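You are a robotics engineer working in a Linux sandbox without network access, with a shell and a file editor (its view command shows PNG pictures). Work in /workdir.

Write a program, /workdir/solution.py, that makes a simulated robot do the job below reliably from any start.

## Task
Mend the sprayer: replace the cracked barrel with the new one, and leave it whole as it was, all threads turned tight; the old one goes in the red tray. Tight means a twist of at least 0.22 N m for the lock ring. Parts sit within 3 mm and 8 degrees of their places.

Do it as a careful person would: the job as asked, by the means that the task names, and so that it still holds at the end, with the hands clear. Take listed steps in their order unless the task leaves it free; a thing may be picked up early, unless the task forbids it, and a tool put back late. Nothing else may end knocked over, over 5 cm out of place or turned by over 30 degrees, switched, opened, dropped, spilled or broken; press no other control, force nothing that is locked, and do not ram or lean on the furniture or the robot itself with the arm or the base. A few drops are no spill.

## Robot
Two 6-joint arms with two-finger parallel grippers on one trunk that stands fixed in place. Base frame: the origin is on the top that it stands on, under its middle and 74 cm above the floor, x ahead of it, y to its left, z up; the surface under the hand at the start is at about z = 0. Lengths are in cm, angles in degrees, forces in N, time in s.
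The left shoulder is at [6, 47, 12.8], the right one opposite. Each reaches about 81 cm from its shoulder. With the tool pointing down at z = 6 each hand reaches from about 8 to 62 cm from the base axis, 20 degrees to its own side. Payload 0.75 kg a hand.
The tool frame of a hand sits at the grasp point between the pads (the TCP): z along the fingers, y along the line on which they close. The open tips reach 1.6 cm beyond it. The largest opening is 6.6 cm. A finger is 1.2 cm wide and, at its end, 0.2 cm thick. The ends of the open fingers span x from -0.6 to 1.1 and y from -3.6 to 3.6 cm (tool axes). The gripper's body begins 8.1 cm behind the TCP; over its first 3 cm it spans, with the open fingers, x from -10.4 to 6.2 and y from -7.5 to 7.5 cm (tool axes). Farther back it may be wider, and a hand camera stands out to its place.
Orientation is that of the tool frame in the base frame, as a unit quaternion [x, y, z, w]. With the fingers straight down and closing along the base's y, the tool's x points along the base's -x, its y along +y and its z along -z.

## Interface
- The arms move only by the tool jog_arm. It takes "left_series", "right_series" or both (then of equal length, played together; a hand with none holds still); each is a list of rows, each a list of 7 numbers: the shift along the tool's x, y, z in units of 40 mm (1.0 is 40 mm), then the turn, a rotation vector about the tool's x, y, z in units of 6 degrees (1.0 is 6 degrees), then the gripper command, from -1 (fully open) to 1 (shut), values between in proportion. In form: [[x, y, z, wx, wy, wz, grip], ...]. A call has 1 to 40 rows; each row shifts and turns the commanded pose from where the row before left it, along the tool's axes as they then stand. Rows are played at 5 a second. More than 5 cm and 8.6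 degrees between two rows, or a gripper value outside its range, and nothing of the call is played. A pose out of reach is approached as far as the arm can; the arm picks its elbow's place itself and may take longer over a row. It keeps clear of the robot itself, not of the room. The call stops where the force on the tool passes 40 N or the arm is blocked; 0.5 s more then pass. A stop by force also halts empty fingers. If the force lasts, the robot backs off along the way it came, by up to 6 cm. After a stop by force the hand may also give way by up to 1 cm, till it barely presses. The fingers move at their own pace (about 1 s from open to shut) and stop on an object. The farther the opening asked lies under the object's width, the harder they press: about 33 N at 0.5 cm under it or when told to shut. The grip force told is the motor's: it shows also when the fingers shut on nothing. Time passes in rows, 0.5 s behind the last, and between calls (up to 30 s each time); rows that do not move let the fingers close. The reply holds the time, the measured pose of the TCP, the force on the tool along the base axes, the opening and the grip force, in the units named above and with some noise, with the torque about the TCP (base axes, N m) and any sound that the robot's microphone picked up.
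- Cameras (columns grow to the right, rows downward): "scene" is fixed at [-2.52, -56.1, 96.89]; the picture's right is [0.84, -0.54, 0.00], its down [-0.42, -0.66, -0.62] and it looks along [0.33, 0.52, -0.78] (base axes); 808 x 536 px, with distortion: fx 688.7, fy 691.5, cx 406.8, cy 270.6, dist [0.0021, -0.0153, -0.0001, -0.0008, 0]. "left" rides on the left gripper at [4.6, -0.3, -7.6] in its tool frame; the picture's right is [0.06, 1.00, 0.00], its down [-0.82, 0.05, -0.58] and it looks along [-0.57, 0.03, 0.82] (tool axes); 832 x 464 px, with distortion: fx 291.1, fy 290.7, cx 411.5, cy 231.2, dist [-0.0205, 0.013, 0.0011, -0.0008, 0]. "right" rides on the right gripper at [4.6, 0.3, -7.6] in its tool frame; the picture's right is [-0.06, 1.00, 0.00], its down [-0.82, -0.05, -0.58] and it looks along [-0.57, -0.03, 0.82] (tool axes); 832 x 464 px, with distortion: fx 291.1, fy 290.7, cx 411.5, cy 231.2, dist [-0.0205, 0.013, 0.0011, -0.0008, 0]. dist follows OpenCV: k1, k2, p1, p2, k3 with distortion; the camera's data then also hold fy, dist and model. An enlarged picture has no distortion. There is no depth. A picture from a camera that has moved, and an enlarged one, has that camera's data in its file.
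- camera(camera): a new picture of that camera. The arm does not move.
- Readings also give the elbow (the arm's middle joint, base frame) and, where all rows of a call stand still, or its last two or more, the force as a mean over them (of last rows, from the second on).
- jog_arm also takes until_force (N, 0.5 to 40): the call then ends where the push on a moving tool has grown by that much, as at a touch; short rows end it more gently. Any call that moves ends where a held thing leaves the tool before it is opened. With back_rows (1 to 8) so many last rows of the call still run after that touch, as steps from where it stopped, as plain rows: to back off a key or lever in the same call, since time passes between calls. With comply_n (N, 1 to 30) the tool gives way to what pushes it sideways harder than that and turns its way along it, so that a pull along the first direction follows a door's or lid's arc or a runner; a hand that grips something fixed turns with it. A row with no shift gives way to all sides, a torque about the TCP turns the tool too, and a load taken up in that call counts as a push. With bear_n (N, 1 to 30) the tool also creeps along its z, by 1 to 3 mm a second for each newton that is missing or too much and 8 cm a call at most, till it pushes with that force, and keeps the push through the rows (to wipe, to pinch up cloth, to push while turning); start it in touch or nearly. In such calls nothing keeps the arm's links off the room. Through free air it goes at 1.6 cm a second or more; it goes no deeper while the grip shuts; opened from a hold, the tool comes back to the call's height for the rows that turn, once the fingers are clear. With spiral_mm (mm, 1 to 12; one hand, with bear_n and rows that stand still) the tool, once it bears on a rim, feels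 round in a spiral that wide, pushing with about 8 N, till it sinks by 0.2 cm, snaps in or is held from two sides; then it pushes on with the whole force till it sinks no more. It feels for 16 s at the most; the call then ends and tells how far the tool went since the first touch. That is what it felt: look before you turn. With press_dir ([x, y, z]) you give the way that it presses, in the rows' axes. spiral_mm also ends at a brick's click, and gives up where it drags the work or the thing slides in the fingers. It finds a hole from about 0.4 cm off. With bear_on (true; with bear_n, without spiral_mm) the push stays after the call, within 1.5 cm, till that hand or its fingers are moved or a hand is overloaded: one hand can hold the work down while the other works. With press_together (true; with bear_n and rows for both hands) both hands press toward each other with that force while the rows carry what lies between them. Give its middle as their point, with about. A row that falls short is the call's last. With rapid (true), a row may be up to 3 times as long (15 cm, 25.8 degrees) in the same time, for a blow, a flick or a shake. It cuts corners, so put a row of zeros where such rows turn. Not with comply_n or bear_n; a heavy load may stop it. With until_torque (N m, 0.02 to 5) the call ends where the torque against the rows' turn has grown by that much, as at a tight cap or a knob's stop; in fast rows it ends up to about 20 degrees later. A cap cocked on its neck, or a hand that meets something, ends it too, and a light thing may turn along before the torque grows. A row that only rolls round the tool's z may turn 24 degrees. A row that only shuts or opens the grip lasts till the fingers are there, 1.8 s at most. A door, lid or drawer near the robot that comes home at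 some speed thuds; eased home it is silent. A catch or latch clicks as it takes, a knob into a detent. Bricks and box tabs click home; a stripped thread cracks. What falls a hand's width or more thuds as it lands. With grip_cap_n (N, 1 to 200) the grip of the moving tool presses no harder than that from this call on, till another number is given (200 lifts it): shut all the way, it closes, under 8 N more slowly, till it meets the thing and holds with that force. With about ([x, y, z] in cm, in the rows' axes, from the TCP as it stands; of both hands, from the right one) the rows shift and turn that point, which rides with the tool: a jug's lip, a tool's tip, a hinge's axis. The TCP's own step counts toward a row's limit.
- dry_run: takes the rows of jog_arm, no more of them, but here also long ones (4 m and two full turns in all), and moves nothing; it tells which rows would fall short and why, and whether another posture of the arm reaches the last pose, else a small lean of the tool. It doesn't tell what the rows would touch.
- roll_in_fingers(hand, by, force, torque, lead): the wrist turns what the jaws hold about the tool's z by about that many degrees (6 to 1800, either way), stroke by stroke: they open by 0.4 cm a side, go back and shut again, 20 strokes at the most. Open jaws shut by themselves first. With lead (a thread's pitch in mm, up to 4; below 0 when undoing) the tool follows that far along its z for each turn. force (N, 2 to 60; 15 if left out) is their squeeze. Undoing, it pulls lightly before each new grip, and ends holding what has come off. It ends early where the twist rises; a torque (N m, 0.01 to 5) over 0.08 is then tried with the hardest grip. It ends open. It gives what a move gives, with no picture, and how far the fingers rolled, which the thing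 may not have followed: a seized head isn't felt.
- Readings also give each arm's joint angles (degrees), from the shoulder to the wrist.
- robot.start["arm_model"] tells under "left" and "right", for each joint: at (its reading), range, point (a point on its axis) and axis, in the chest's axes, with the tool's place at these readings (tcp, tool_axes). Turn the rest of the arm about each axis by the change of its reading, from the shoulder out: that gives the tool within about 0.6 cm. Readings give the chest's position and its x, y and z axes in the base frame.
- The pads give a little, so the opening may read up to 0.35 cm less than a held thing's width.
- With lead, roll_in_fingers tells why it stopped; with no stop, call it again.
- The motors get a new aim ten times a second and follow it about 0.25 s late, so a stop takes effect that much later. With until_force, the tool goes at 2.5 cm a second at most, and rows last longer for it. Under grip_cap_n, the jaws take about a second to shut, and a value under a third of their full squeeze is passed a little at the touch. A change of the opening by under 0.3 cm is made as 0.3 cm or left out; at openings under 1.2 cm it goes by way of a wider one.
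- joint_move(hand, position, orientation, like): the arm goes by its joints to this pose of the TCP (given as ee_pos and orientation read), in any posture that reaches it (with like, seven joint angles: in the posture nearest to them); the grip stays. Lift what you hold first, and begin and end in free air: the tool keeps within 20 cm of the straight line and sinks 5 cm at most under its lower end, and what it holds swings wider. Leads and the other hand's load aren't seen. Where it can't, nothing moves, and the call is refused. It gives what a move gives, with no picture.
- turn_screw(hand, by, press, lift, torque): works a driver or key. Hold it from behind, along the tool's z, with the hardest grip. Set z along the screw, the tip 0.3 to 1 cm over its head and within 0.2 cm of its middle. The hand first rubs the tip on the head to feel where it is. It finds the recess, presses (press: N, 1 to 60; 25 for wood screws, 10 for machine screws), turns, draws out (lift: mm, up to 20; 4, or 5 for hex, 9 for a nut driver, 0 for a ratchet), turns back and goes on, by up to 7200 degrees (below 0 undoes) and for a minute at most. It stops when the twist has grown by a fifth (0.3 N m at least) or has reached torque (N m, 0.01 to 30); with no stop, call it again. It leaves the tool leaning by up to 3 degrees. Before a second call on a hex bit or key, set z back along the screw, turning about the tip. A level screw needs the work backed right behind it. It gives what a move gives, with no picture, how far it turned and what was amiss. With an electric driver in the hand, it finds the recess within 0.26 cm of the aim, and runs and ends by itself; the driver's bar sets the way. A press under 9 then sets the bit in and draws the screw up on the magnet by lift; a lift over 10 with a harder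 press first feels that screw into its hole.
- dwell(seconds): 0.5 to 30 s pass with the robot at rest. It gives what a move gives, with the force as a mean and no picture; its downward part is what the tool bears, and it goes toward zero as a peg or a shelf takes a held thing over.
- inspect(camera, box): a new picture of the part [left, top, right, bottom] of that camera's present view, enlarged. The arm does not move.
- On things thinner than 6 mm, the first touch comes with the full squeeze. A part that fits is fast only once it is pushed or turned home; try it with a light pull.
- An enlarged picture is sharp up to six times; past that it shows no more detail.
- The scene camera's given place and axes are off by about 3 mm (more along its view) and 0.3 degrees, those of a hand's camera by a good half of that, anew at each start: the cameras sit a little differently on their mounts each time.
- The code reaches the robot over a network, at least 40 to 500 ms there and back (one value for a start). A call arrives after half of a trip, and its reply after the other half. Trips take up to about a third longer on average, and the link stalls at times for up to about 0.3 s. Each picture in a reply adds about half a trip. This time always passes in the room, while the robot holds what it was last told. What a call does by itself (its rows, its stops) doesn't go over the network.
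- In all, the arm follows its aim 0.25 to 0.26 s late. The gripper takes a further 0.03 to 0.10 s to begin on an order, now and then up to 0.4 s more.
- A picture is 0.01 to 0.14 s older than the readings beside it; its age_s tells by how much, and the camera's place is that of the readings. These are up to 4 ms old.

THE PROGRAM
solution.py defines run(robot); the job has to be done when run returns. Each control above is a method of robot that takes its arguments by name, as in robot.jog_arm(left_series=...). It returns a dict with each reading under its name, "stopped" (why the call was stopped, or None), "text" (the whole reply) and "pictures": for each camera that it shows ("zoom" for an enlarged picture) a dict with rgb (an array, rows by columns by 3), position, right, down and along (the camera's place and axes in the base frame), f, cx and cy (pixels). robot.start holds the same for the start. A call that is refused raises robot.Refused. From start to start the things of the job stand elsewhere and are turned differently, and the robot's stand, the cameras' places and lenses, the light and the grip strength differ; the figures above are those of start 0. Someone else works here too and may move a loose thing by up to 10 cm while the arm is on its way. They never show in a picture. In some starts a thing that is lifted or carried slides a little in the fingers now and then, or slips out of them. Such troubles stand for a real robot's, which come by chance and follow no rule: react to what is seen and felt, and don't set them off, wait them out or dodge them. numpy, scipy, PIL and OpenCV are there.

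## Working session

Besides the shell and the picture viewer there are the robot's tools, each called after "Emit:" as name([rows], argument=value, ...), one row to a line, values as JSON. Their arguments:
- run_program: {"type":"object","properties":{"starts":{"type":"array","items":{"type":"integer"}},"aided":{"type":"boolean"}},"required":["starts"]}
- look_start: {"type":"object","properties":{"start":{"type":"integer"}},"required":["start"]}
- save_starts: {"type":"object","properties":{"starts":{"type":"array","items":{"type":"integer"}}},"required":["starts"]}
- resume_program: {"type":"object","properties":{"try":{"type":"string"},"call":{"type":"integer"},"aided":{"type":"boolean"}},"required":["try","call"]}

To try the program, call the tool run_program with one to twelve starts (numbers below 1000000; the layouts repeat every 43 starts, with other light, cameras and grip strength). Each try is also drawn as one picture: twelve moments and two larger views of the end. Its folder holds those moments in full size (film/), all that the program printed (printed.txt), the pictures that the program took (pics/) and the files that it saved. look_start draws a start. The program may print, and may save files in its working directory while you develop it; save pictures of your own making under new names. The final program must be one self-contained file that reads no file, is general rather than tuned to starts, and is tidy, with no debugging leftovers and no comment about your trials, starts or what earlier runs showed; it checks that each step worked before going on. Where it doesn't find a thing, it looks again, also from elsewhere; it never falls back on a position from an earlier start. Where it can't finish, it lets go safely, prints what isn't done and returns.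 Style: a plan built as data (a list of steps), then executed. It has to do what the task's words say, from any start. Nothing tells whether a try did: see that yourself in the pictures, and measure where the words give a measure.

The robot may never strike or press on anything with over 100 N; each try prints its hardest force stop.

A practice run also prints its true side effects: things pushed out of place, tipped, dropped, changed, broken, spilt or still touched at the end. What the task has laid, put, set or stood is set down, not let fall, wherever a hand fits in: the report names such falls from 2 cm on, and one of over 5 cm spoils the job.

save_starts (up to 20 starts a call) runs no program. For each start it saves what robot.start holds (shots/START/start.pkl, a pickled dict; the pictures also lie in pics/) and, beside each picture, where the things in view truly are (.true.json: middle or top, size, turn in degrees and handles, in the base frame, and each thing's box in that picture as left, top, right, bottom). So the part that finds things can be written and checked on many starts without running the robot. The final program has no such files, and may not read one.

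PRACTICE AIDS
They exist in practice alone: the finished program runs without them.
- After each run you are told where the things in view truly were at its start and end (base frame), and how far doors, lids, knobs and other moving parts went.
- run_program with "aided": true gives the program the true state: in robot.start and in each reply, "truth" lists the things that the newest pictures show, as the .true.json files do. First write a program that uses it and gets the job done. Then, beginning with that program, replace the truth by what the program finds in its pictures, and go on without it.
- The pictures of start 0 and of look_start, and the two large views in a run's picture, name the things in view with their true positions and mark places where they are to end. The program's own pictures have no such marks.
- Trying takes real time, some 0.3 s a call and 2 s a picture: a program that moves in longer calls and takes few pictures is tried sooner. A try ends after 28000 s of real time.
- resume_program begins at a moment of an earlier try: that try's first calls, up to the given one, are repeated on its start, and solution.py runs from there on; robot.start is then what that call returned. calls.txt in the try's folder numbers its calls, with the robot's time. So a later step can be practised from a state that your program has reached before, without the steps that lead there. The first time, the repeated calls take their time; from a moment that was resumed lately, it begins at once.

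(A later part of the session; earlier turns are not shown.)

View /workdir/runs/002_start0/pics/001_zoom.png

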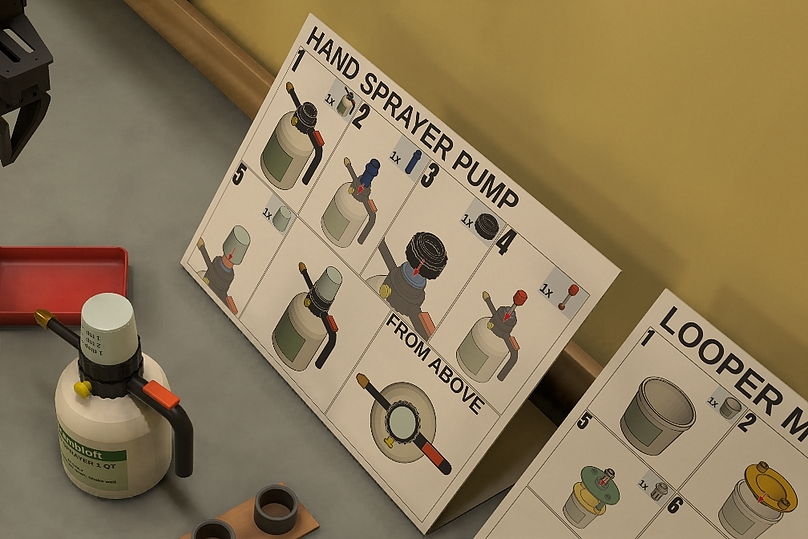

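View /workdir/runs/002_start0/pics/002_zoom.png

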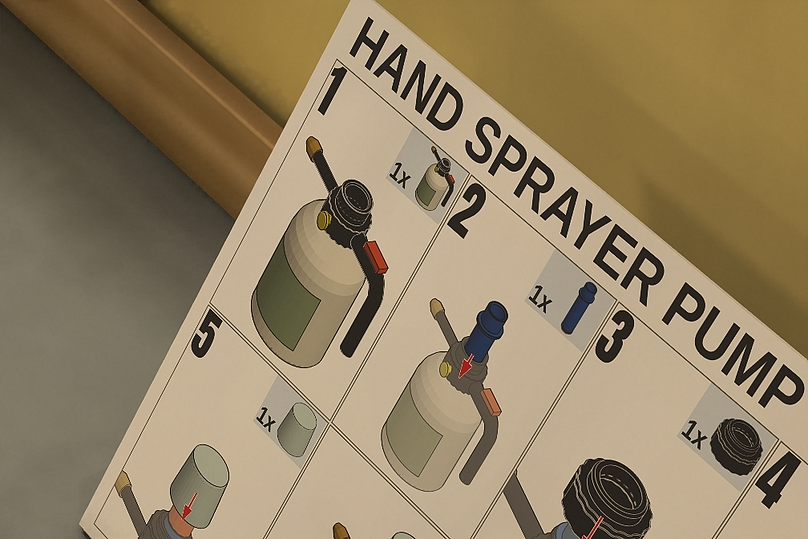

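View /workdir/runs/002_start0/pics/003_zoom.png

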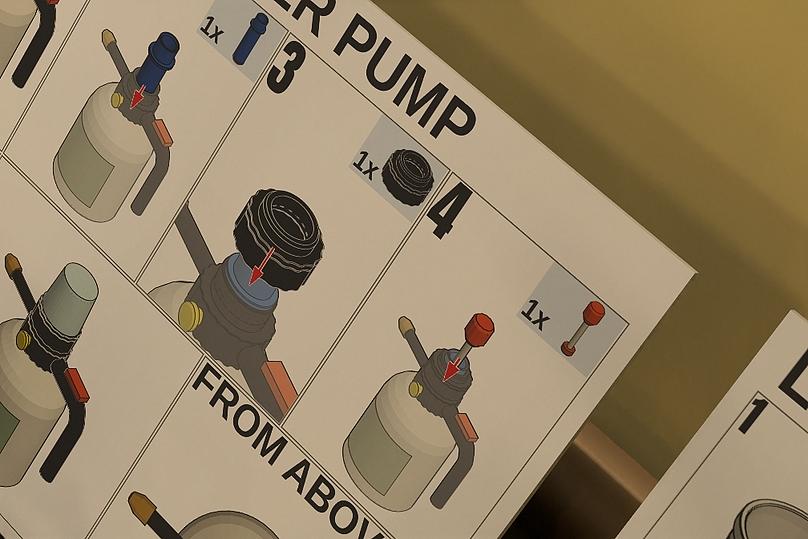

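View /workdir/runs/002_start0/pics/004_zoom.png

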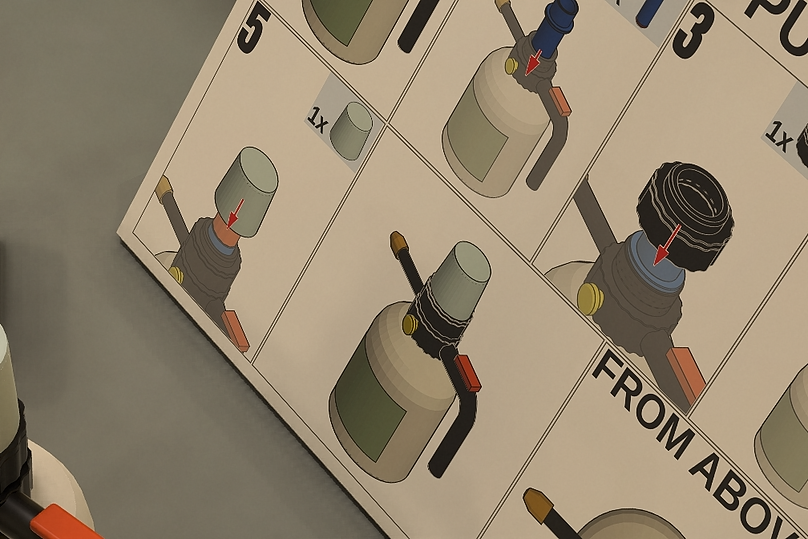

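View /workdir/runs/002_start0/pics/006_zoom.png

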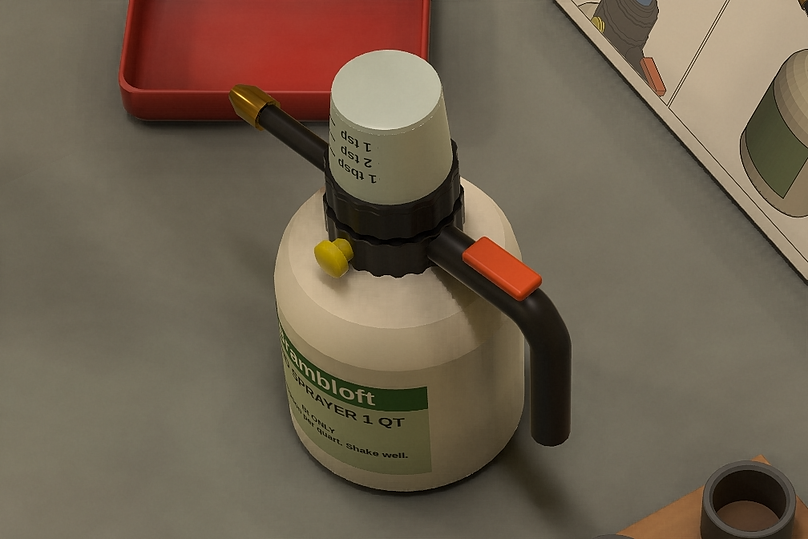

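View /workdir/runs/002_start0/pics/007_zoom.png

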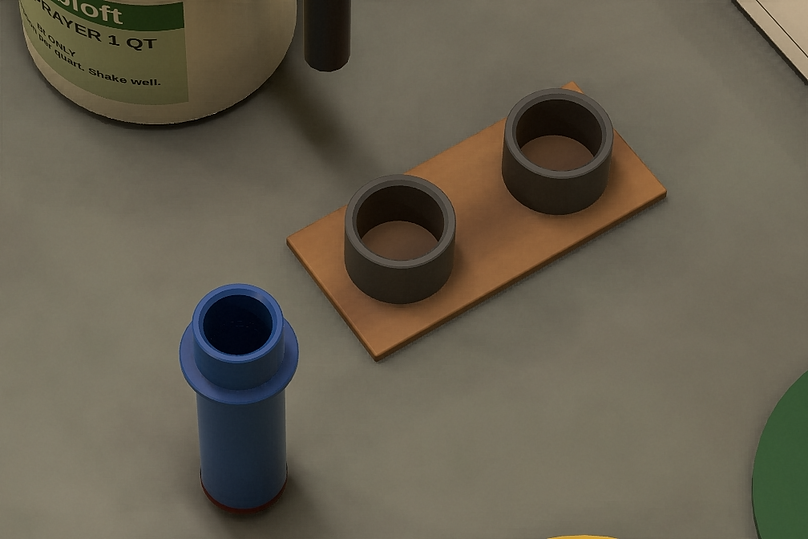

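View /workdir/runs/002_start0/pics/009_zoom.png

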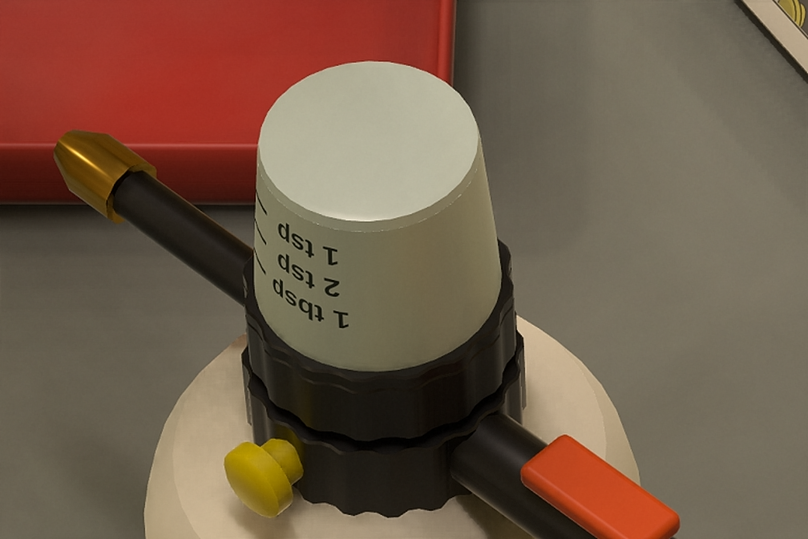

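```bash
cd /workdir; mkdir -p tmp; cat > tools_sheet.py <<'EOF'
import sys, cv2, numpy as np
def sheet(files, out, cols=3, w=540, labels=None):
    ims=[]
    for i,f in enumerate(files):
        im=cv2.imread(f) if isinstance(f,str) else f
        h=int(im.shape[0]*w/im.shape[1])
        im=cv2.resize(im,(w,h),interpolation=cv2.INTER_AREA)
        cv2.putText(im,(labels[i] if labels else (f if isinstance(f,str) else str(i))[-28:]),(3,14),cv2.FONT_HERSHEY_SIMPLEX,0.45,(0,255,255),1)
        ims.append(im)
    H=max(i.shape[0] for i in ims)
    ims=[np.pad(i,((0,H-i.shape[0]),(0,0),(0,0))) for i in ims]
    while len(ims)%cols: ims.append(np.zeros_like(ims[0]))
    cv2.imwrite(out,np.vstack([np.hstack(ims[i:i+cols]) for i in range(0,len(ims),cols)]))
if __name__=='__main__':
    sheet(sys.argv[4:],sys.argv[1],int(sys.argv[2]),int(sys.argv[3]))
EOF
ls shots/1 shots/1/pics
python3 tools_sheet.py tmp/a.png 3 540 $(for i in 1 2 3 4 5 6 7 8 9; do echo shots/$i/pics/000_scene.png; done)
python3 tools_sheet.py tmp/b.png 3 540 $(for i in 10 11 12 13 14 15 16 17 18; do echo shots/$i/pics/000_scene.png; done)
python3 - <<'EOF'
import pickle, json
for i in range(20):
    s=pickle.load(open(f'/workdir/shots/{i}/start.pkl','rb'))
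    T={}
    for c in ('scene','left','right'):
        for t in json.load(open(f'/workdir/shots/{i}/pics/000_{c}.true.json'))['things']:
            T.setdefault(t['name']+(str(t['centre']) if t['name']=='leaflet' else ''),t)
    print(i, s['left_ee_pos'], s['right_ee_pos'], s['pictures']['scene']['position'], s['chest position'])
    for k,t in T.items():
        if k in('hand sprayer','barrel','dosing cup','lock ring','red tray'): print('    ',k,t.get('centre'),t['size'],t['yaw'],t.get('foot_top_z'))
    print('    ',[k for k in T if k not in('hand sprayer','barrel','dosing cup','lock ring','red tray')])
EOF
```

```text
shots/1:
pics
start.pkl

shots/1/pics:
000_left.json
000_left.png
000_left.true.json
000_right.json
000_right.png
000_right.true.json
000_scene.json
000_scene.png
000_scene.true.json
0 [28.55, 20.92, 32.32] [30.09, -47.04, 32.55] [ -2.52 -56.1   96.89] [-0.01, -0.01, 12.82]
     hand sprayer [31.4, 7.7, 7.9] [19.7, 10.6, 15.8] -76.0 [0.0, 15.8]
     barrel [23.5, -10.9, 5.3] [3.9, 3.9, 10.6] 38.0 [0.0, 10.6]
     dosing cup [31.4, 7.8, 18.5] [5.0, 5.0, 4.1] -76.0 [16.5, 20.6]
     lock ring [31.4, 7.8, 15.9] [5.5, 5.5, 2.6] -76.0 [14.6, 17.2]
     red tray [37.3, 30.0, 1.2] [10.0, 15.0, 2.4] -123.0 [0.0, 2.4]
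     ['scrap', 'trap bucket', 'lure basket', 'trap funnel', 'leaflet[61.5, -40.0, 13.3]', 'trap roof', 'leaflet[60.1, 5.3, 13.3]']
1 [28.79, 20.56, 32.36] [30.05, -46.99, 32.52] [-22.84 -59.14  82.57] [0.0, -0.01, 12.8]
     hand sprayer [25.2, 6.7, 7.9] [19.7, 10.6, 15.8] -67.0 [0.0, 15.8]
     barrel [23.5, -9.2, 5.3] [3.9, 3.9, 10.6] 162.0 [0.0, 10.6]
     dosing cup [25.2, 6.8, 18.5] [5.0, 5.0, 4.1] -67.0 [16.5, 20.6]
     lock ring [25.2, 6.8, 15.9] [5.5, 5.5, 2.6] -67.0 [14.6, 17.2]
     red tray [31.3, 32.6, 1.2] [10.0, 15.0, 2.4] -97.0 [0.0, 2.4]
     ['scrap', 'trap bucket', 'lure basket', 'trap funnel', 'leaflet[58.5, 15.3, 13.3]', 'leaflet[61.5, -40.0, 13.3]', 'trap roof']
2 [30.04, 47.01, 32.53] [30.01, -18.61, 32.26] [-19.89 -36.09  79.83] [0.0, -0.02, 12.81]
     hand sprayer [43.6, -7.6, 7.9] [19.7, 10.6, 15.8] -82.0 [0.0, 15.8]
     barrel [30.2, -14.0, 5.8] [3.9, 3.9, 10.6] -79.0 [0.5, 11.1]
     dosing cup [43.5, -7.5, 18.5] [5.0, 5.0, 4.1] -82.0 [16.5, 20.6]
     lock ring [43.5, -7.5, 15.9] [5.5, 5.5, 2.6] -82.0 [14.6, 17.2]
     red tray [23.0, 8.6, 1.2] [10.0, 15.0, 2.4] 1.0 [0.0, 2.4]
     ['scrap', 'trap funnel', 'trap roof', 'trap bucket', 'leaflet[61.3, 2.0, 13.3]']
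3 [30.07, 47.04, 32.46] [30.5, -17.79, 32.29] [-20.47  63.42  88.52] [0.0, 0.01, 12.8]
     hand sprayer [34.5, -6.0, 7.9] [19.7, 10.6, 15.8] -83.0 [0.0, 15.8]
     barrel [20.7, -16.7, 5.3] [3.9, 3.9, 10.6] -68.0 [0.0, 10.6]
     dosing cup [34.5, -5.8, 18.5] [5.0, 5.0, 4.1] -83.0 [16.5, 20.6]
     lock ring [34.5, -5.8, 15.9] [5.5, 5.5, 2.6] -83.0 [14.6, 17.2]
     red tray [32.7, 18.4, 1.2] [10.0, 15.0, 2.4] -116.0 [0.0, 2.4]
     ['scrap', 'trap funnel', 'leaflet[58.8, -8.2, 13.3]', 'trap roof', 'leaflet[62.5, 51.0, 69.3]']
4 [30.05, 47.03, 32.48] [27.75, -36.27, 32.46] [-21.41  65.95  71.95] [-0.01, -0.0, 12.8]
     hand sprayer [23.2, -13.6, 7.9] [19.7, 10.6, 15.8] -69.0 [0.0, 15.8]
     barrel [37.1, -16.9, 5.3] [3.9, 3.9, 10.6] -42.0 [0.0, 10.6]
     dosing cup [23.1, -13.5, 18.5] [5.0, 5.0, 4.1] -69.0 [16.5, 20.6]
     lock ring [23.1, -13.5, 15.9] [5.5, 5.5, 2.6] -69.0 [14.6, 17.2]
     ['scrap', 'trap funnel', 'trap roof', 'trap bucket']
5 [30.95, 28.2, 32.38] [30.04, -46.96, 32.48] [ -8.19 -65.66  87.64] [-0.01, -0.01, 12.79]
     hand sprayer [31.3, 7.9, 7.9] [19.7, 10.6, 15.8] -83.0 [0.0, 15.8]
     barrel [18.1, -6.4, 1.8] [3.9, 3.9, 10.6] -87.0 [-1.3, 4.8]
     dosing cup [31.3, 8.0, 18.5] [5.0, 5.0, 4.1] -83.0 [16.5, 20.6]
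     lock ring [31.3, 8.0, 15.9] [5.5, 5.5, 2.6] -83.0 [14.6, 17.2]
     red tray [32.6, 30.6, 1.2] [10.0, 15.0, 2.4] -64.0 [0.0, 2.4]
     ['scrap', 'trap bucket', 'lure basket', 'leaflet[54.6, 21.3, 13.3]', 'leaflet[56.5, -40.0, 13.3]', 'trap funnel', 'trap roof']
6 [27.91, 7.27, 32.19] [29.83, -18.9, 32.39] [-29.63 -80.3   94.39] [-0.01, -0.01, 12.79]
     hand sprayer [22.9, -5.7, 7.9] [19.7, 10.6, 15.8] -87.0 [0.0, 15.8]
     barrel [33.7, 0.7, 5.3] [3.9, 3.9, 10.6] -129.0 [0.0, 10.6]
     dosing cup [22.9, -5.6, 18.5] [5.0, 5.0, 4.1] -87.0 [16.5, 20.6]
     lock ring [22.9, -5.6, 15.9] [5.5, 5.5, 2.6] -87.0 [14.6, 17.2]
     red tray [28.5, 15.5, 1.2] [10.0, 15.0, 2.4] -103.0 [0.0, 2.4]
     ['scrap', 'trap funnel', 'leaflet[60.0, -7.8, 13.3]', 'trap roof']
7 [28.86, 20.47, 32.29] [30.06, -47.0, 32.47] [-12.67 -65.97  85.94] [-0.01, -0.02, 12.82]
     hand sprayer [22.7, 3.0, 7.9] [19.7, 10.6, 15.8] -89.0 [0.0, 15.8]
     barrel [33.2, 7.6, 5.3] [3.9, 3.9, 10.6] 112.0 [0.0, 10.6]
     dosing cup [22.7, 3.1, 18.5] [5.0, 5.0, 4.1] -89.0 [16.5, 20.6]
     lock ring [22.7, 3.1, 15.9] [5.5, 5.5, 2.6] -89.0 [14.6, 17.2]
     red tray [33.4, 33.0, 1.2] [10.0, 15.0, 2.4] -55.0 [0.0, 2.4]
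     ['scrap', 'trap bucket', 'lure basket', 'leaflet[55.6, 21.2, 13.3]', 'leaflet[56.5, -40.0, 13.3]', 'trap funnel', 'trap roof']
8 [28.56, 20.8, 32.35] [30.05, -46.99, 32.5] [-34.12 -62.94  81.04] [-0.01, 0.02, 12.8]
     hand sprayer [26.1, 1.4, 7.9] [19.7, 10.6, 15.8] -85.0 [0.0, 15.8]
     barrel [8.2, -7.9, 5.3] [3.9, 3.9, 10.6] -165.0 [0.0, 10.6]
     dosing cup [26.1, 1.5, 18.5] [5.0, 5.0, 4.1] -85.0 [16.5, 20.6]
     lock ring [26.1, 1.5, 15.9] [5.5, 5.5, 2.6] -85.0 [14.6, 17.2]
     red tray [16.1, 27.7, 1.2] [10.0, 15.0, 2.4] -114.0 [0.0, 2.4]
     ['scrap', 'trap bucket', 'leaflet[51.5, -45.0, 13.3]', 'leaflet[46.2, 0.0, 13.3]', 'trap roof', 'trap funnel']
9 [26.88, 23.05, 32.41] [30.05, -46.99, 32.47] [-18.91 -68.64  73.65] [-0.0, -0.0, 12.81]
     hand sprayer [27.7, 5.6, 7.9] [19.7, 10.6, 15.8] -98.0 [0.0, 15.8]
     barrel [45.1, -4.1, 5.3] [3.9, 3.9, 10.6] 31.0 [0.0, 10.6]
     dosing cup [27.7, 5.8, 18.5] [5.0, 5.0, 4.1] -98.0 [16.5, 20.6]
     lock ring [27.7, 5.8, 15.9] [5.5, 5.5, 2.6] -98.0 [14.6, 17.2]
     red tray [35.2, 31.0, 1.2] [10.0, 15.0, 2.4] -90.0 [0.0, 2.4]
     ['scrap', 'trap bucket', 'lure basket', 'trap funnel', 'trap roof', 'leaflet[61.5, -45.0, 13.3]', 'leaflet[60.4, 10.5, 13.3]']
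10 [25.4, 13.81, 32.23] [30.05, -46.98, 32.48] [-16.08 -70.83  75.  ] [0.0, 0.01, 12.78]
     hand sprayer [23.4, 1.4, 7.9] [19.7, 10.6, 15.8] -65.0 [0.0, 15.8]
     barrel [44.1, 9.7, 5.3] [3.9, 3.9, 10.6] 7.0 [0.0, 10.6]
     dosing cup [23.3, 1.5, 18.5] [5.0, 5.0, 4.1] -65.0 [16.5, 20.6]
     lock ring [23.3, 1.5, 15.9] [5.5, 5.5, 2.6] -65.0 [14.6, 17.2]
     red tray [32.0, 25.3, 1.2] [10.0, 15.0, 2.4] -95.0 [0.0, 2.4]
     ['scrap', 'trap bucket', 'lure basket', 'trap funnel', 'trap roof', 'leaflet[61.5, -45.0, 13.3]', 'leaflet[60.2, 8.9, 13.3]']
11 [30.05, 46.99, 32.5] [29.97, -41.53, 32.47] [-53.76  82.01  90.06] [-0.0, 0.01, 12.78]
     hand sprayer [20.2, -18.5, 7.9] [19.7, 10.6, 15.8] -77.0 [0.0, 15.8]
     barrel [26.1, -34.0, 5.3] [3.9, 3.9, 10.6] 24.0 [0.0, 10.6]
     dosing cup [20.2, -18.3, 18.5] [5.0, 5.0, 4.1] -77.0 [16.5, 20.6]
     lock ring [20.2, -18.3, 15.9] [5.5, 5.5, 2.6] -77.0 [14.6, 17.2]
     ['scrap', 'trap funnel', 'trap roof', 'trap bucket', 'leaflet[56.5, -60.0, 13.3]', 'leaflet[57.5, 46.0, 69.3]']
12 [30.11, 46.98, 35.02] [28.58, -20.89, 35.33] [-45.35 114.34 134.37] [0.01, 0.0, 12.81]
     hand sprayer [30.2, -7.3, 7.9] [19.7, 10.6, 15.8] -149.0 [0.0, 15.8]
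     barrel [37.1, -21.5, 5.3] [3.9, 3.9, 10.6] -96.0 [0.0, 10.6]
     dosing cup [30.3, -7.3, 18.5] [5.0, 5.0, 4.1] -149.0 [16.5, 20.6]
     lock ring [30.3, -7.3, 15.9] [5.5, 5.5, 2.6] -149.0 [14.6, 17.2]
     ['scrap', 'trap funnel', 'leaflet[58.6, -13.1, 13.3]', 'leaflet[62.5, 46.0, 69.3]']
13 [27.04, 22.85, 32.38] [30.09, -46.97, 32.55] [-15.37 -46.46  97.34] [-0.02, -0.02, 12.78]
     hand sprayer [28.3, 10.2, 7.9] [19.7, 10.6, 15.8] -99.0 [0.0, 15.8]
     barrel [28.9, -13.5, 5.3] [3.9, 3.9, 10.6] -73.0 [0.0, 10.6]
     dosing cup [28.3, 10.3, 18.5] [5.0, 5.0, 4.1] -99.0 [16.5, 20.6]
     lock ring [28.3, 10.3, 15.9] [5.5, 5.5, 2.6] -99.0 [14.6, 17.2]
     red tray [27.5, 31.4, 1.2] [10.0, 15.0, 2.4] -123.0 [0.0, 2.4]
     ['scrap', 'trap bucket', 'lure basket', 'trap funnel', 'leaflet[61.5, -40.0, 13.3]', 'trap roof', 'leaflet[59.4, 4.6, 13.3]']
14 [26.82, 10.69, 32.3] [30.08, -47.06, 32.5] [-13.8  -60.37  93.28] [0.0, 0.01, 12.79]
     hand sprayer [27.3, -1.8, 7.9] [19.7, 10.6, 15.8] -97.0 [0.0, 15.8]
     barrel [4.3, -9.9, 5.3] [3.9, 3.9, 10.6] 109.0 [0.0, 10.6]
     dosing cup [27.3, -1.7, 18.5] [5.0, 5.0, 4.1] -97.0 [16.5, 20.6]
     lock ring [27.3, -1.7, 15.9] [5.5, 5.5, 2.6] -97.0 [14.6, 17.2]
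     red tray [17.9, 24.6, 1.2] [10.0, 15.0, 2.4] -102.0 [0.0, 2.4]
     ['scrap', 'trap bucket', 'leaflet[51.5, -50.0, 13.3]', 'leaflet[48.7, -0.8, 13.3]', 'trap roof', 'trap funnel']
15 [26.32, 11.94, 32.29] [30.06, -47.01, 32.51] [-25.09 -76.95  78.35] [-0.0, 0.01, 12.8]
     hand sprayer [17.6, -1.2, 7.9] [19.7, 10.6, 15.8] -19.0 [0.0, 15.8]
     barrel [8.0, -15.1, 5.3] [3.9, 3.9, 10.6] 177.0 [0.0, 10.6]
     dosing cup [17.5, -1.2, 18.5] [5.0, 5.0, 4.1] -19.0 [16.5, 20.6]
     lock ring [17.5, -1.2, 15.9] [5.5, 5.5, 2.6] -19.0 [14.6, 17.2]
     red tray [24.8, 22.2, 1.2] [10.0, 15.0, 2.4] -73.0 [0.0, 2.4]
     ['scrap', 'trap bucket', 'leaflet[48.1, 10.9, 13.3]', 'leaflet[51.5, -50.0, 13.3]', 'trap roof', 'trap funnel']
16 [29.05, 20.23, 32.32] [30.08, -46.94, 32.5] [ -8.53 -62.84  87.86] [0.01, 0.0, 12.82]
     hand sprayer [35.1, 7.8, 7.9] [19.7, 10.6, 15.8] -136.0 [0.0, 15.8]
     barrel [30.3, -9.3, 5.8] [3.9, 3.9, 10.6] 89.0 [0.5, 11.1]
     dosing cup [35.2, 7.9, 18.5] [5.0, 5.0, 4.1] -136.0 [16.5, 20.6]
     lock ring [35.2, 7.9, 15.9] [5.5, 5.5, 2.6] -136.0 [14.6, 17.2]
     red tray [26.6, 27.8, 1.2] [10.0, 15.0, 2.4] -89.0 [0.0, 2.4]
     ['scrap', 'trap bucket', 'lure basket', 'trap funnel', 'trap roof', 'leaflet[61.5, -45.0, 13.3]', 'leaflet[59.2, 8.6, 13.3]']
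17 [26.49, 11.62, 32.3] [30.06, -47.05, 32.5] [-18.39 -60.53  90.53] [-0.01, -0.01, 12.8]
     hand sprayer [24.2, -0.4, 7.9] [19.7, 10.6, 15.8] -119.0 [0.0, 15.8]
     barrel [28.2, -27.3, 2.0] [3.9, 3.9, 10.6] -180.0 [-1.3, 5.3]
     dosing cup [24.3, -0.3, 18.5] [5.0, 5.0, 4.1] -119.0 [16.5, 20.6]
     lock ring [24.3, -0.3, 15.9] [5.5, 5.5, 2.6] -119.0 [14.6, 17.2]
     red tray [13.6, 22.7, 1.2] [10.0, 15.0, 2.4] -58.0 [0.0, 2.4]
     ['scrap', 'trap bucket', 'leaflet[51.5, -50.0, 13.3]', 'leaflet[50.7, 7.3, 13.3]', 'trap roof', 'trap funnel']
18 [27.64, 8.37, 32.26] [30.64, -17.61, 32.31] [  3.49   3.62 100.86] [0.01, 0.0, 12.79]
     hand sprayer [30.2, -5.1, 7.9] [19.7, 10.6, 15.8] -98.0 [0.0, 15.8]
     barrel [35.1, -21.7, 5.3] [3.9, 3.9, 10.6] -139.0 [0.0, 10.6]
     dosing cup [30.2, -5.0, 18.5] [5.0, 5.0, 4.1] -98.0 [16.5, 20.6]
     lock ring [30.2, -5.0, 15.9] [5.5, 5.5, 2.6] -98.0 [14.6, 17.2]
     red tray [20.3, 15.9, 1.2] [10.0, 15.0, 2.4] -81.0 [0.0, 2.4]
     ['scrap', 'leaflet[53.2, 2.2, 13.3]', 'trap funnel', 'trap roof', 'trap bucket']
19 [29.45, 19.73, 35.27] [30.06, -46.99, 32.51] [-36.76 -53.12  82.24] [-0.0, -0.01, 12.8]
     hand sprayer [31.2, 5.1, 7.9] [19.7, 10.6, 15.8] -98.0 [0.0, 15.8]
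     barrel [17.9, 2.3, 5.3] [3.9, 3.9, 10.6] 142.0 [0.0, 10.6]
     dosing cup [31.2, 5.3, 18.5] [5.0, 5.0, 4.1] -98.0 [16.5, 20.6]
     lock ring [31.2, 5.3, 15.9] [5.5, 5.5, 2.6] -98.0 [14.6, 17.2]
     red tray [23.8, 30.5, 1.2] [10.0, 15.0, 2.4] -106.0 [0.0, 2.4]
     ['scrap', 'trap bucket', 'leaflet[51.5, -45.0, 13.3]', 'leaflet[50.3, 7.4, 13.3]', 'trap roof', 'trap funnel']
```

View /workdir/tmp/a.png

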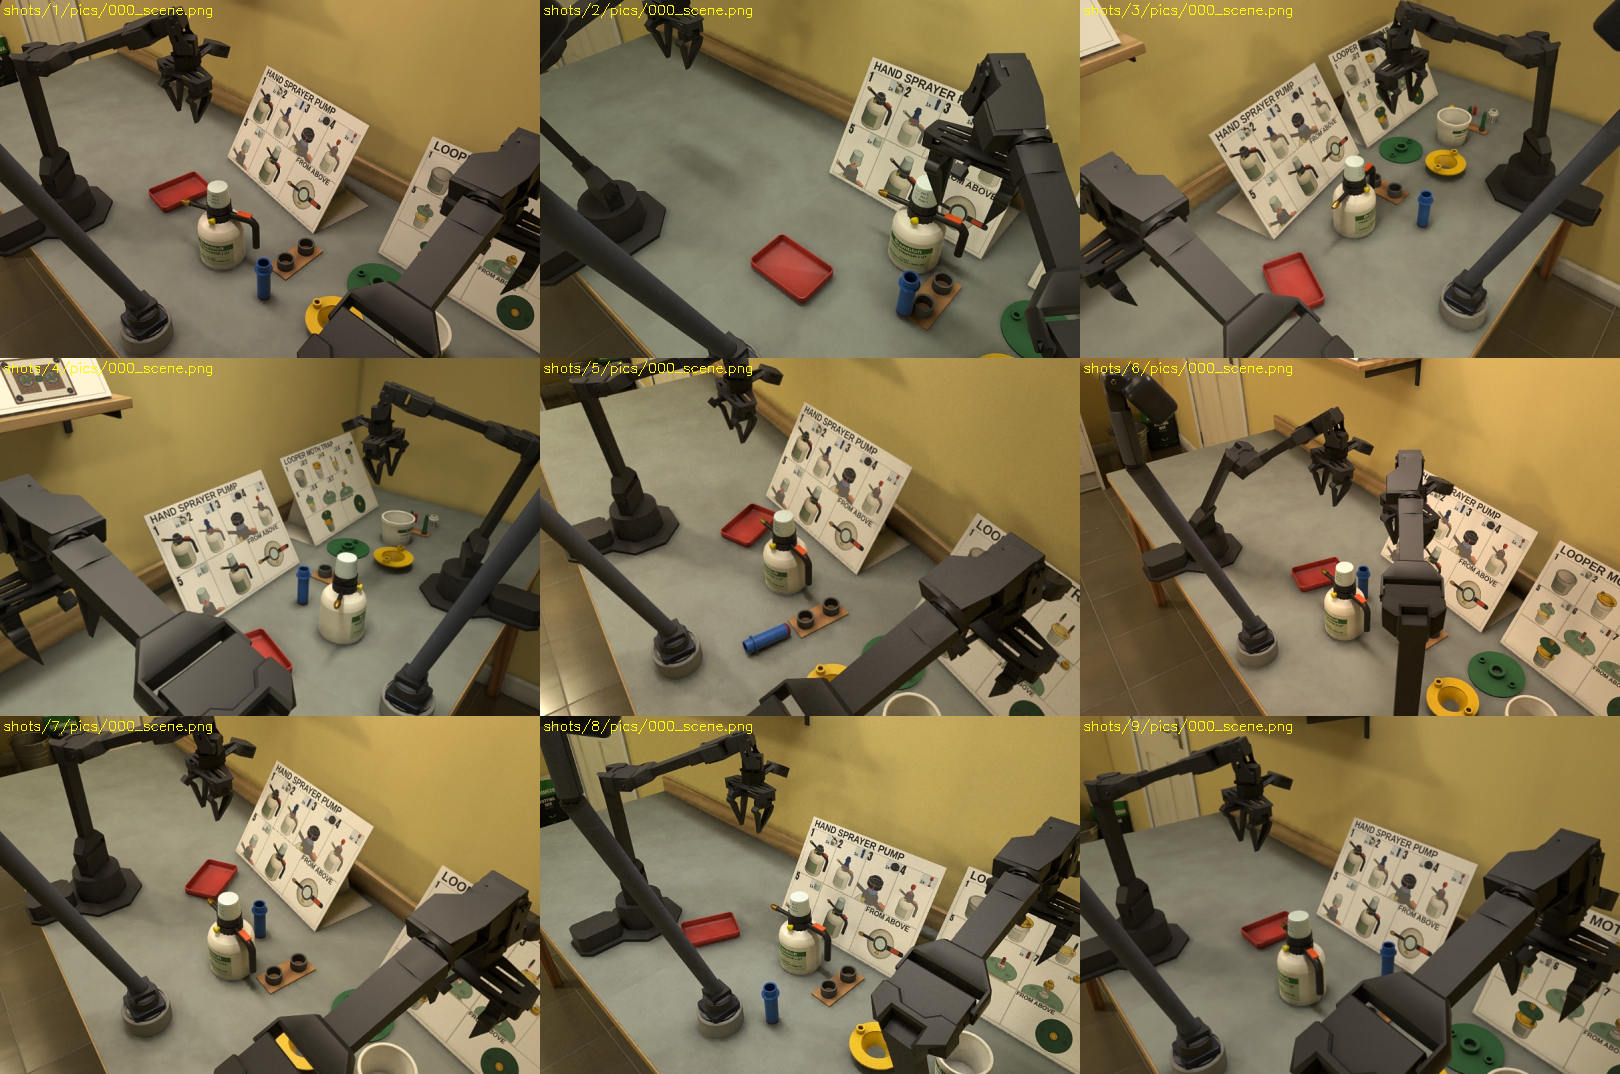

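View /workdir/tmp/b.png

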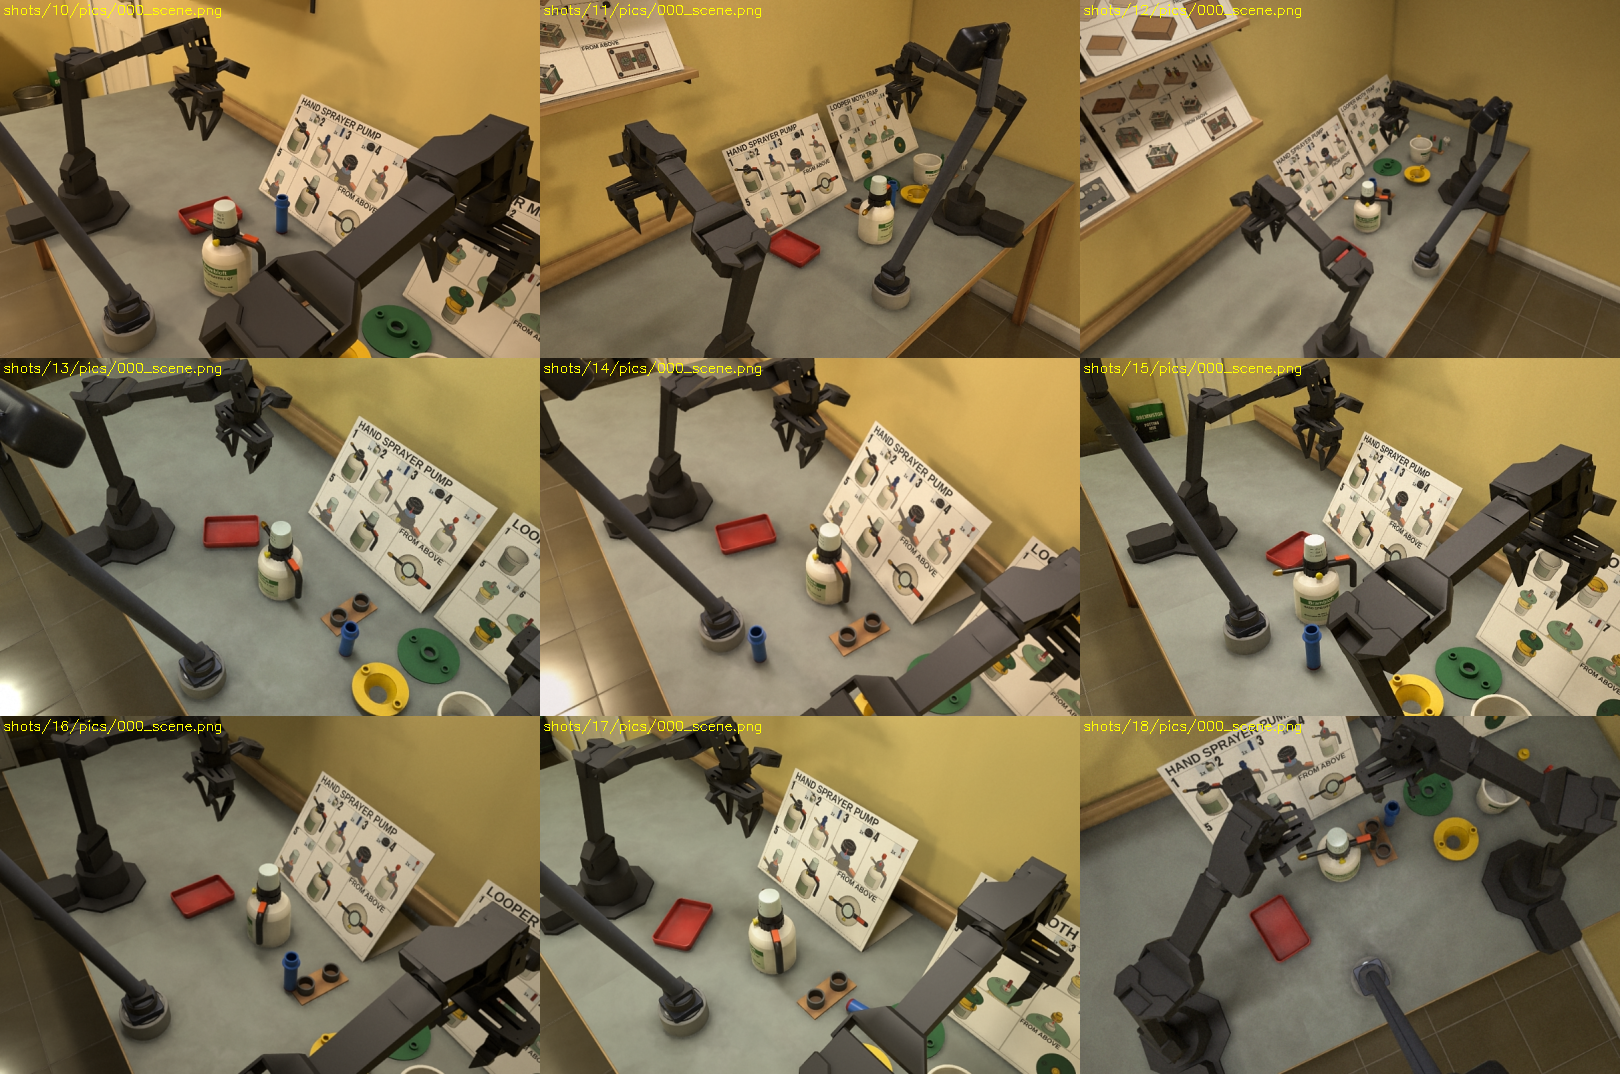

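```bash
cd /workdir; python3 tools_sheet.py tmp/a.png 3 540 $(for i in 1 2 5 6 17 18; do echo shots/$i/pics/000_left.png shots/$i/pics/000_right.png; done)
python3 - <<'EOF'
import pickle, json, numpy as np, itertools
from scipy.optimize import least_squares
from scipy.spatial.transform import Rotation as Ro
def proj(P,cam,R=None,t=None):
    R0=np.array([cam['right'],cam['down'],cam['along']])
    if R is None: R=R0
    t=cam['position'] if t is None else t
    X=(P-t)@R.T
    x=X[:,:2]/X[:,2:]
    k1,k2,p1,p2,_=cam['dist']; r2=(x**2).sum(1,keepdims=True)
    xd=x*(1+k1*r2+k2*r2**2)+np.c_[2*p1*x[:,0]*x[:,1]+p2*(r2[:,0]+2*x[:,0]**2),p1*(r2[:,0]+2*x[:,1]**2)+2*p2*x[:,0]*x[:,1]]
    return xd*[cam['f'],cam['fy']]+[cam['cx'],cam['cy']]
for i in range(0,8):
    s=pickle.load(open(f'/workdir/shots/{i}/start.pkl','rb'))
    for c in ('scene','left','right'):
        cam=s['pictures'][c]
        print(i,c,cam['f'],cam['rgb'].shape, np.round(cam['dist'],3))
        for t in json.load(open(f'/workdir/shots/{i}/pics/000_{c}.true.json'))['things']:
            if 'box' in t and t['name'] in ('dosing cup','red tray','lure basket','barrel','trap funnel'):
                b=t['box']; print('     ',t['name'],np.round(np.array([(b[0]+b[2])/2,(b[1]+b[3])/2])-proj(np.array([t['centre']]),cam)[0],1),b)
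EOF
```

```text
0 scene 688.7 (536, 808, 3) [ 0.002 -0.015 -0.    -0.001  0.   ]
      barrel [-2.   2.8] [375, 353, 402, 405]
      dosing cup [-2.1  4.4] [351, 203, 382, 243]
      red tray [-3.7  3.7] [296, 177, 377, 222]
      trap funnel [-1.3  3.3] [426, 409, 506, 486]
0 left 291.1 (464, 832, 3) [-0.02   0.013  0.001 -0.001  0.   ]
      dosing cup [ -8.8 -13.3] [171, 87, 269, 168]
      red tray [-3.2 -0.3] [406, 91, 530, 214]
      trap funnel [30.1 -8.6] [-33, -13, 24, 72]
0 right 291.1 (464, 832, 3) [-0.02   0.013  0.001 -0.001  0.   ]
      barrel [-30.7  31.8] [720, -12, 853, 12]
      lure basket [-7.   1.9] [299, 60, 329, 92]
      trap funnel [-2.9  8. ] [548, -2, 664, 108]
1 scene 711.6 (536, 808, 3) [ 0.002 -0.015 -0.    -0.001  0.   ]
      barrel [-0.5 -4.4] [380, 385, 408, 450]
      dosing cup [ 1.1 -1.9] [310, 270, 344, 312]
      red tray [-2.  -1.8] [222, 257, 313, 319]
      trap funnel [  1.  -12.4] [457, 443, 543, 501]
1 left 291.1 (464, 832, 3) [-0.02   0.013  0.001 -0.001  0.   ]
      barrel [-36.5  10.2] [-17, -12, 117, 27]
      dosing cup [-8.7  4.4] [112, -4, 243, 84]
      red tray [  8.2 -20.3] [452, 14, 570, 158]
      trap funnel [35.1 14.2] [-32, -5, 42, 107]
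1 right 291.1 (464, 832, 3) [-0.02   0.013  0.001 -0.001  0.   ]
      barrel [-40.3  44.5] [748, -12, 853, 31]
      lure basket [-2.  -7.3] [303, 51, 335, 85]
      trap funnel [ 7.6 11.2] [557, -2, 675, 116]
2 scene 719.7 (536, 808, 3) [ 0.002 -0.015 -0.    -0.001  0.   ]
      barrel [ 3.1 -1.2] [532, 405, 570, 475]
      dosing cup [-2.4  1.1] [556, 262, 594, 311]
      trap funnel [ -7.1 -45.9] [649, 529, 722, 544]
      red tray [1.2 2.1] [315, 350, 438, 455]
2 left 291.1 (464, 832, 3) [-0.02   0.013  0.001 -0.001  0.   ]
      red tray [19.7 47.4] [-33, -13, 117, 40]
2 right 291.1 (464, 832, 3) [-0.02   0.013  0.001 -0.001  0.   ]
      barrel [14.7 18.6] [450, 80, 494, 123]
      dosing cup [-5.9 14.9] [511, 238, 552, 300]
      trap funnel [12.2  3.6] [230, 14, 335, 128]
      red tray [ 6.1 50.2] [593, -6, 776, 74]
3 scene 719.7 (536, 808, 3) [ 0.002 -0.015 -0.    -0.001  0.   ]
      barrel [ 0.3 -3. ] [503, 284, 529, 341]
      dosing cup [-1. -1.] [395, 233, 426, 271]
      trap funnel [ 0.5 -4.5] [517, 223, 578, 262]
      red tray [-0.5  0.5] [273, 377, 366, 476]
3 left 291.1 (464, 832, 3) [-0.02   0.013  0.001 -0.001  0.   ]
      red tray [ -1.  -17.4] [116, -4, 232, 147]
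3 right 291.1 (464, 832, 3) [-0.02   0.013  0.001 -0.001  0.   ]
      dosing cup [ 12.7 -10.1] [540, 110, 633, 187]
      trap funnel [-1.2  0.4] [164, 8, 275, 126]
      red tray [ 33.6 -16.3] [657, -12, 853, 143]
4 scene 695.0 (536, 808, 3) [ 0.002 -0.015 -0.    -0.001  0.   ]
      barrel [ 1.4 -0.1] [442, 310, 466, 371]
      dosing cup [0.8 1.8] [501, 291, 535, 331]
      trap funnel [ 1.8 -1.8] [559, 280, 619, 315]
4 left 291.1 (464, 832, 3) [-0.02   0.013  0.001 -0.001  0.   ]
4 right 291.1 (464, 832, 3) [-0.02   0.013  0.001 -0.001  0.   ]
      barrel [19.8  4.7] [559, 142, 626, 182]
      dosing cup [-8.3 24.3] [742, -12, 853, 56]
      trap funnel [12.7  2.4] [261, 38, 360, 144]
5 scene 719.7 (536, 808, 3) [ 0.002 -0.015 -0.    -0.001  0.   ]
      barrel [-3.  -1.9] [303, 397, 375, 443]
      dosing cup [-1.6 -1.2] [349, 227, 382, 268]
      red tray [-4.6 -1.3] [270, 218, 353, 284]
      trap funnel [-12.3 -30.6] [399, 458, 459, 485]
5 left 291.1 (464, 832, 3) [-0.02   0.013  0.001 -0.001  0.   ]
      dosing cup [-19.6   7.9] [21, 63, 164, 153]
      red tray [-11.6 -16.4] [354, -1, 478, 159]
5 right 291.1 (464, 832, 3) [-0.02   0.013  0.001 -0.001  0.   ]
      lure basket [ 1.7 -1.2] [295, 4, 330, 42]
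      trap funnel [ 6.6 42.3] [568, -3, 696, 63]
6 scene 719.7 (536, 808, 3) [ 0.002 -0.015 -0.    -0.001  0.   ]
      barrel [-0.3  4.4] [413, 310, 434, 362]
      dosing cup [-0.   6.9] [381, 305, 411, 342]
      red tray [-6.   5.9] [316, 297, 389, 351]
      trap funnel [0.4 4.4] [518, 478, 597, 544]
6 left 291.1 (464, 832, 3) [-0.02   0.013  0.001 -0.001  0.   ]
      barrel [-0.3 23.6] [329, 134, 370, 182]
      dosing cup [ 6.4 35.6] [138, -1, 256, 88]
      red tray [0.7 9.3] [420, 24, 533, 170]
      trap funnel [66.5 50.7] [-28, 42, 72, 152]
6 right 291.1 (464, 832, 3) [-0.02   0.013  0.001 -0.001  0.   ]
      barrel [26.  -9.3] [574, 77, 653, 128]
      dosing cup [-14.4  36.3] [614, -2, 652, 4]
      red tray [39.   1.9] [661, -12, 853, 110]
      trap funnel [  9.1 -10.4] [186, 4, 293, 120]
7 scene 719.7 (536, 808, 3) [ 0.002 -0.015 -0.    -0.001  0.   ]
      barrel [-3.3 -0.5] [376, 275, 400, 333]
      dosing cup [-1.4  2.2] [326, 263, 361, 306]
      red tray [-4.4  1.5] [276, 214, 356, 277]
      trap funnel [-18.1  10.7] [413, 474, 469, 531]
7 left 291.1 (464, 832, 3) [-0.02   0.013  0.001 -0.001  0.   ]
      barrel [-6.8 -3.7] [259, 89, 316, 142]
      dosing cup [ 0.7 36. ] [29, -8, 168, 25]
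      red tray [ -0.9 -17.3] [445, 35, 560, 179]
      trap funnel [70.3 49.7] [-33, -13, -6, 40]
7 right 291.1 (464, 832, 3) [-0.02   0.013  0.001 -0.001  0.   ]
      lure basket [ 3.7 -1.8] [297, 3, 332, 40]
      trap funnel [ 5.9 37.4] [572, -3, 691, 54]
```

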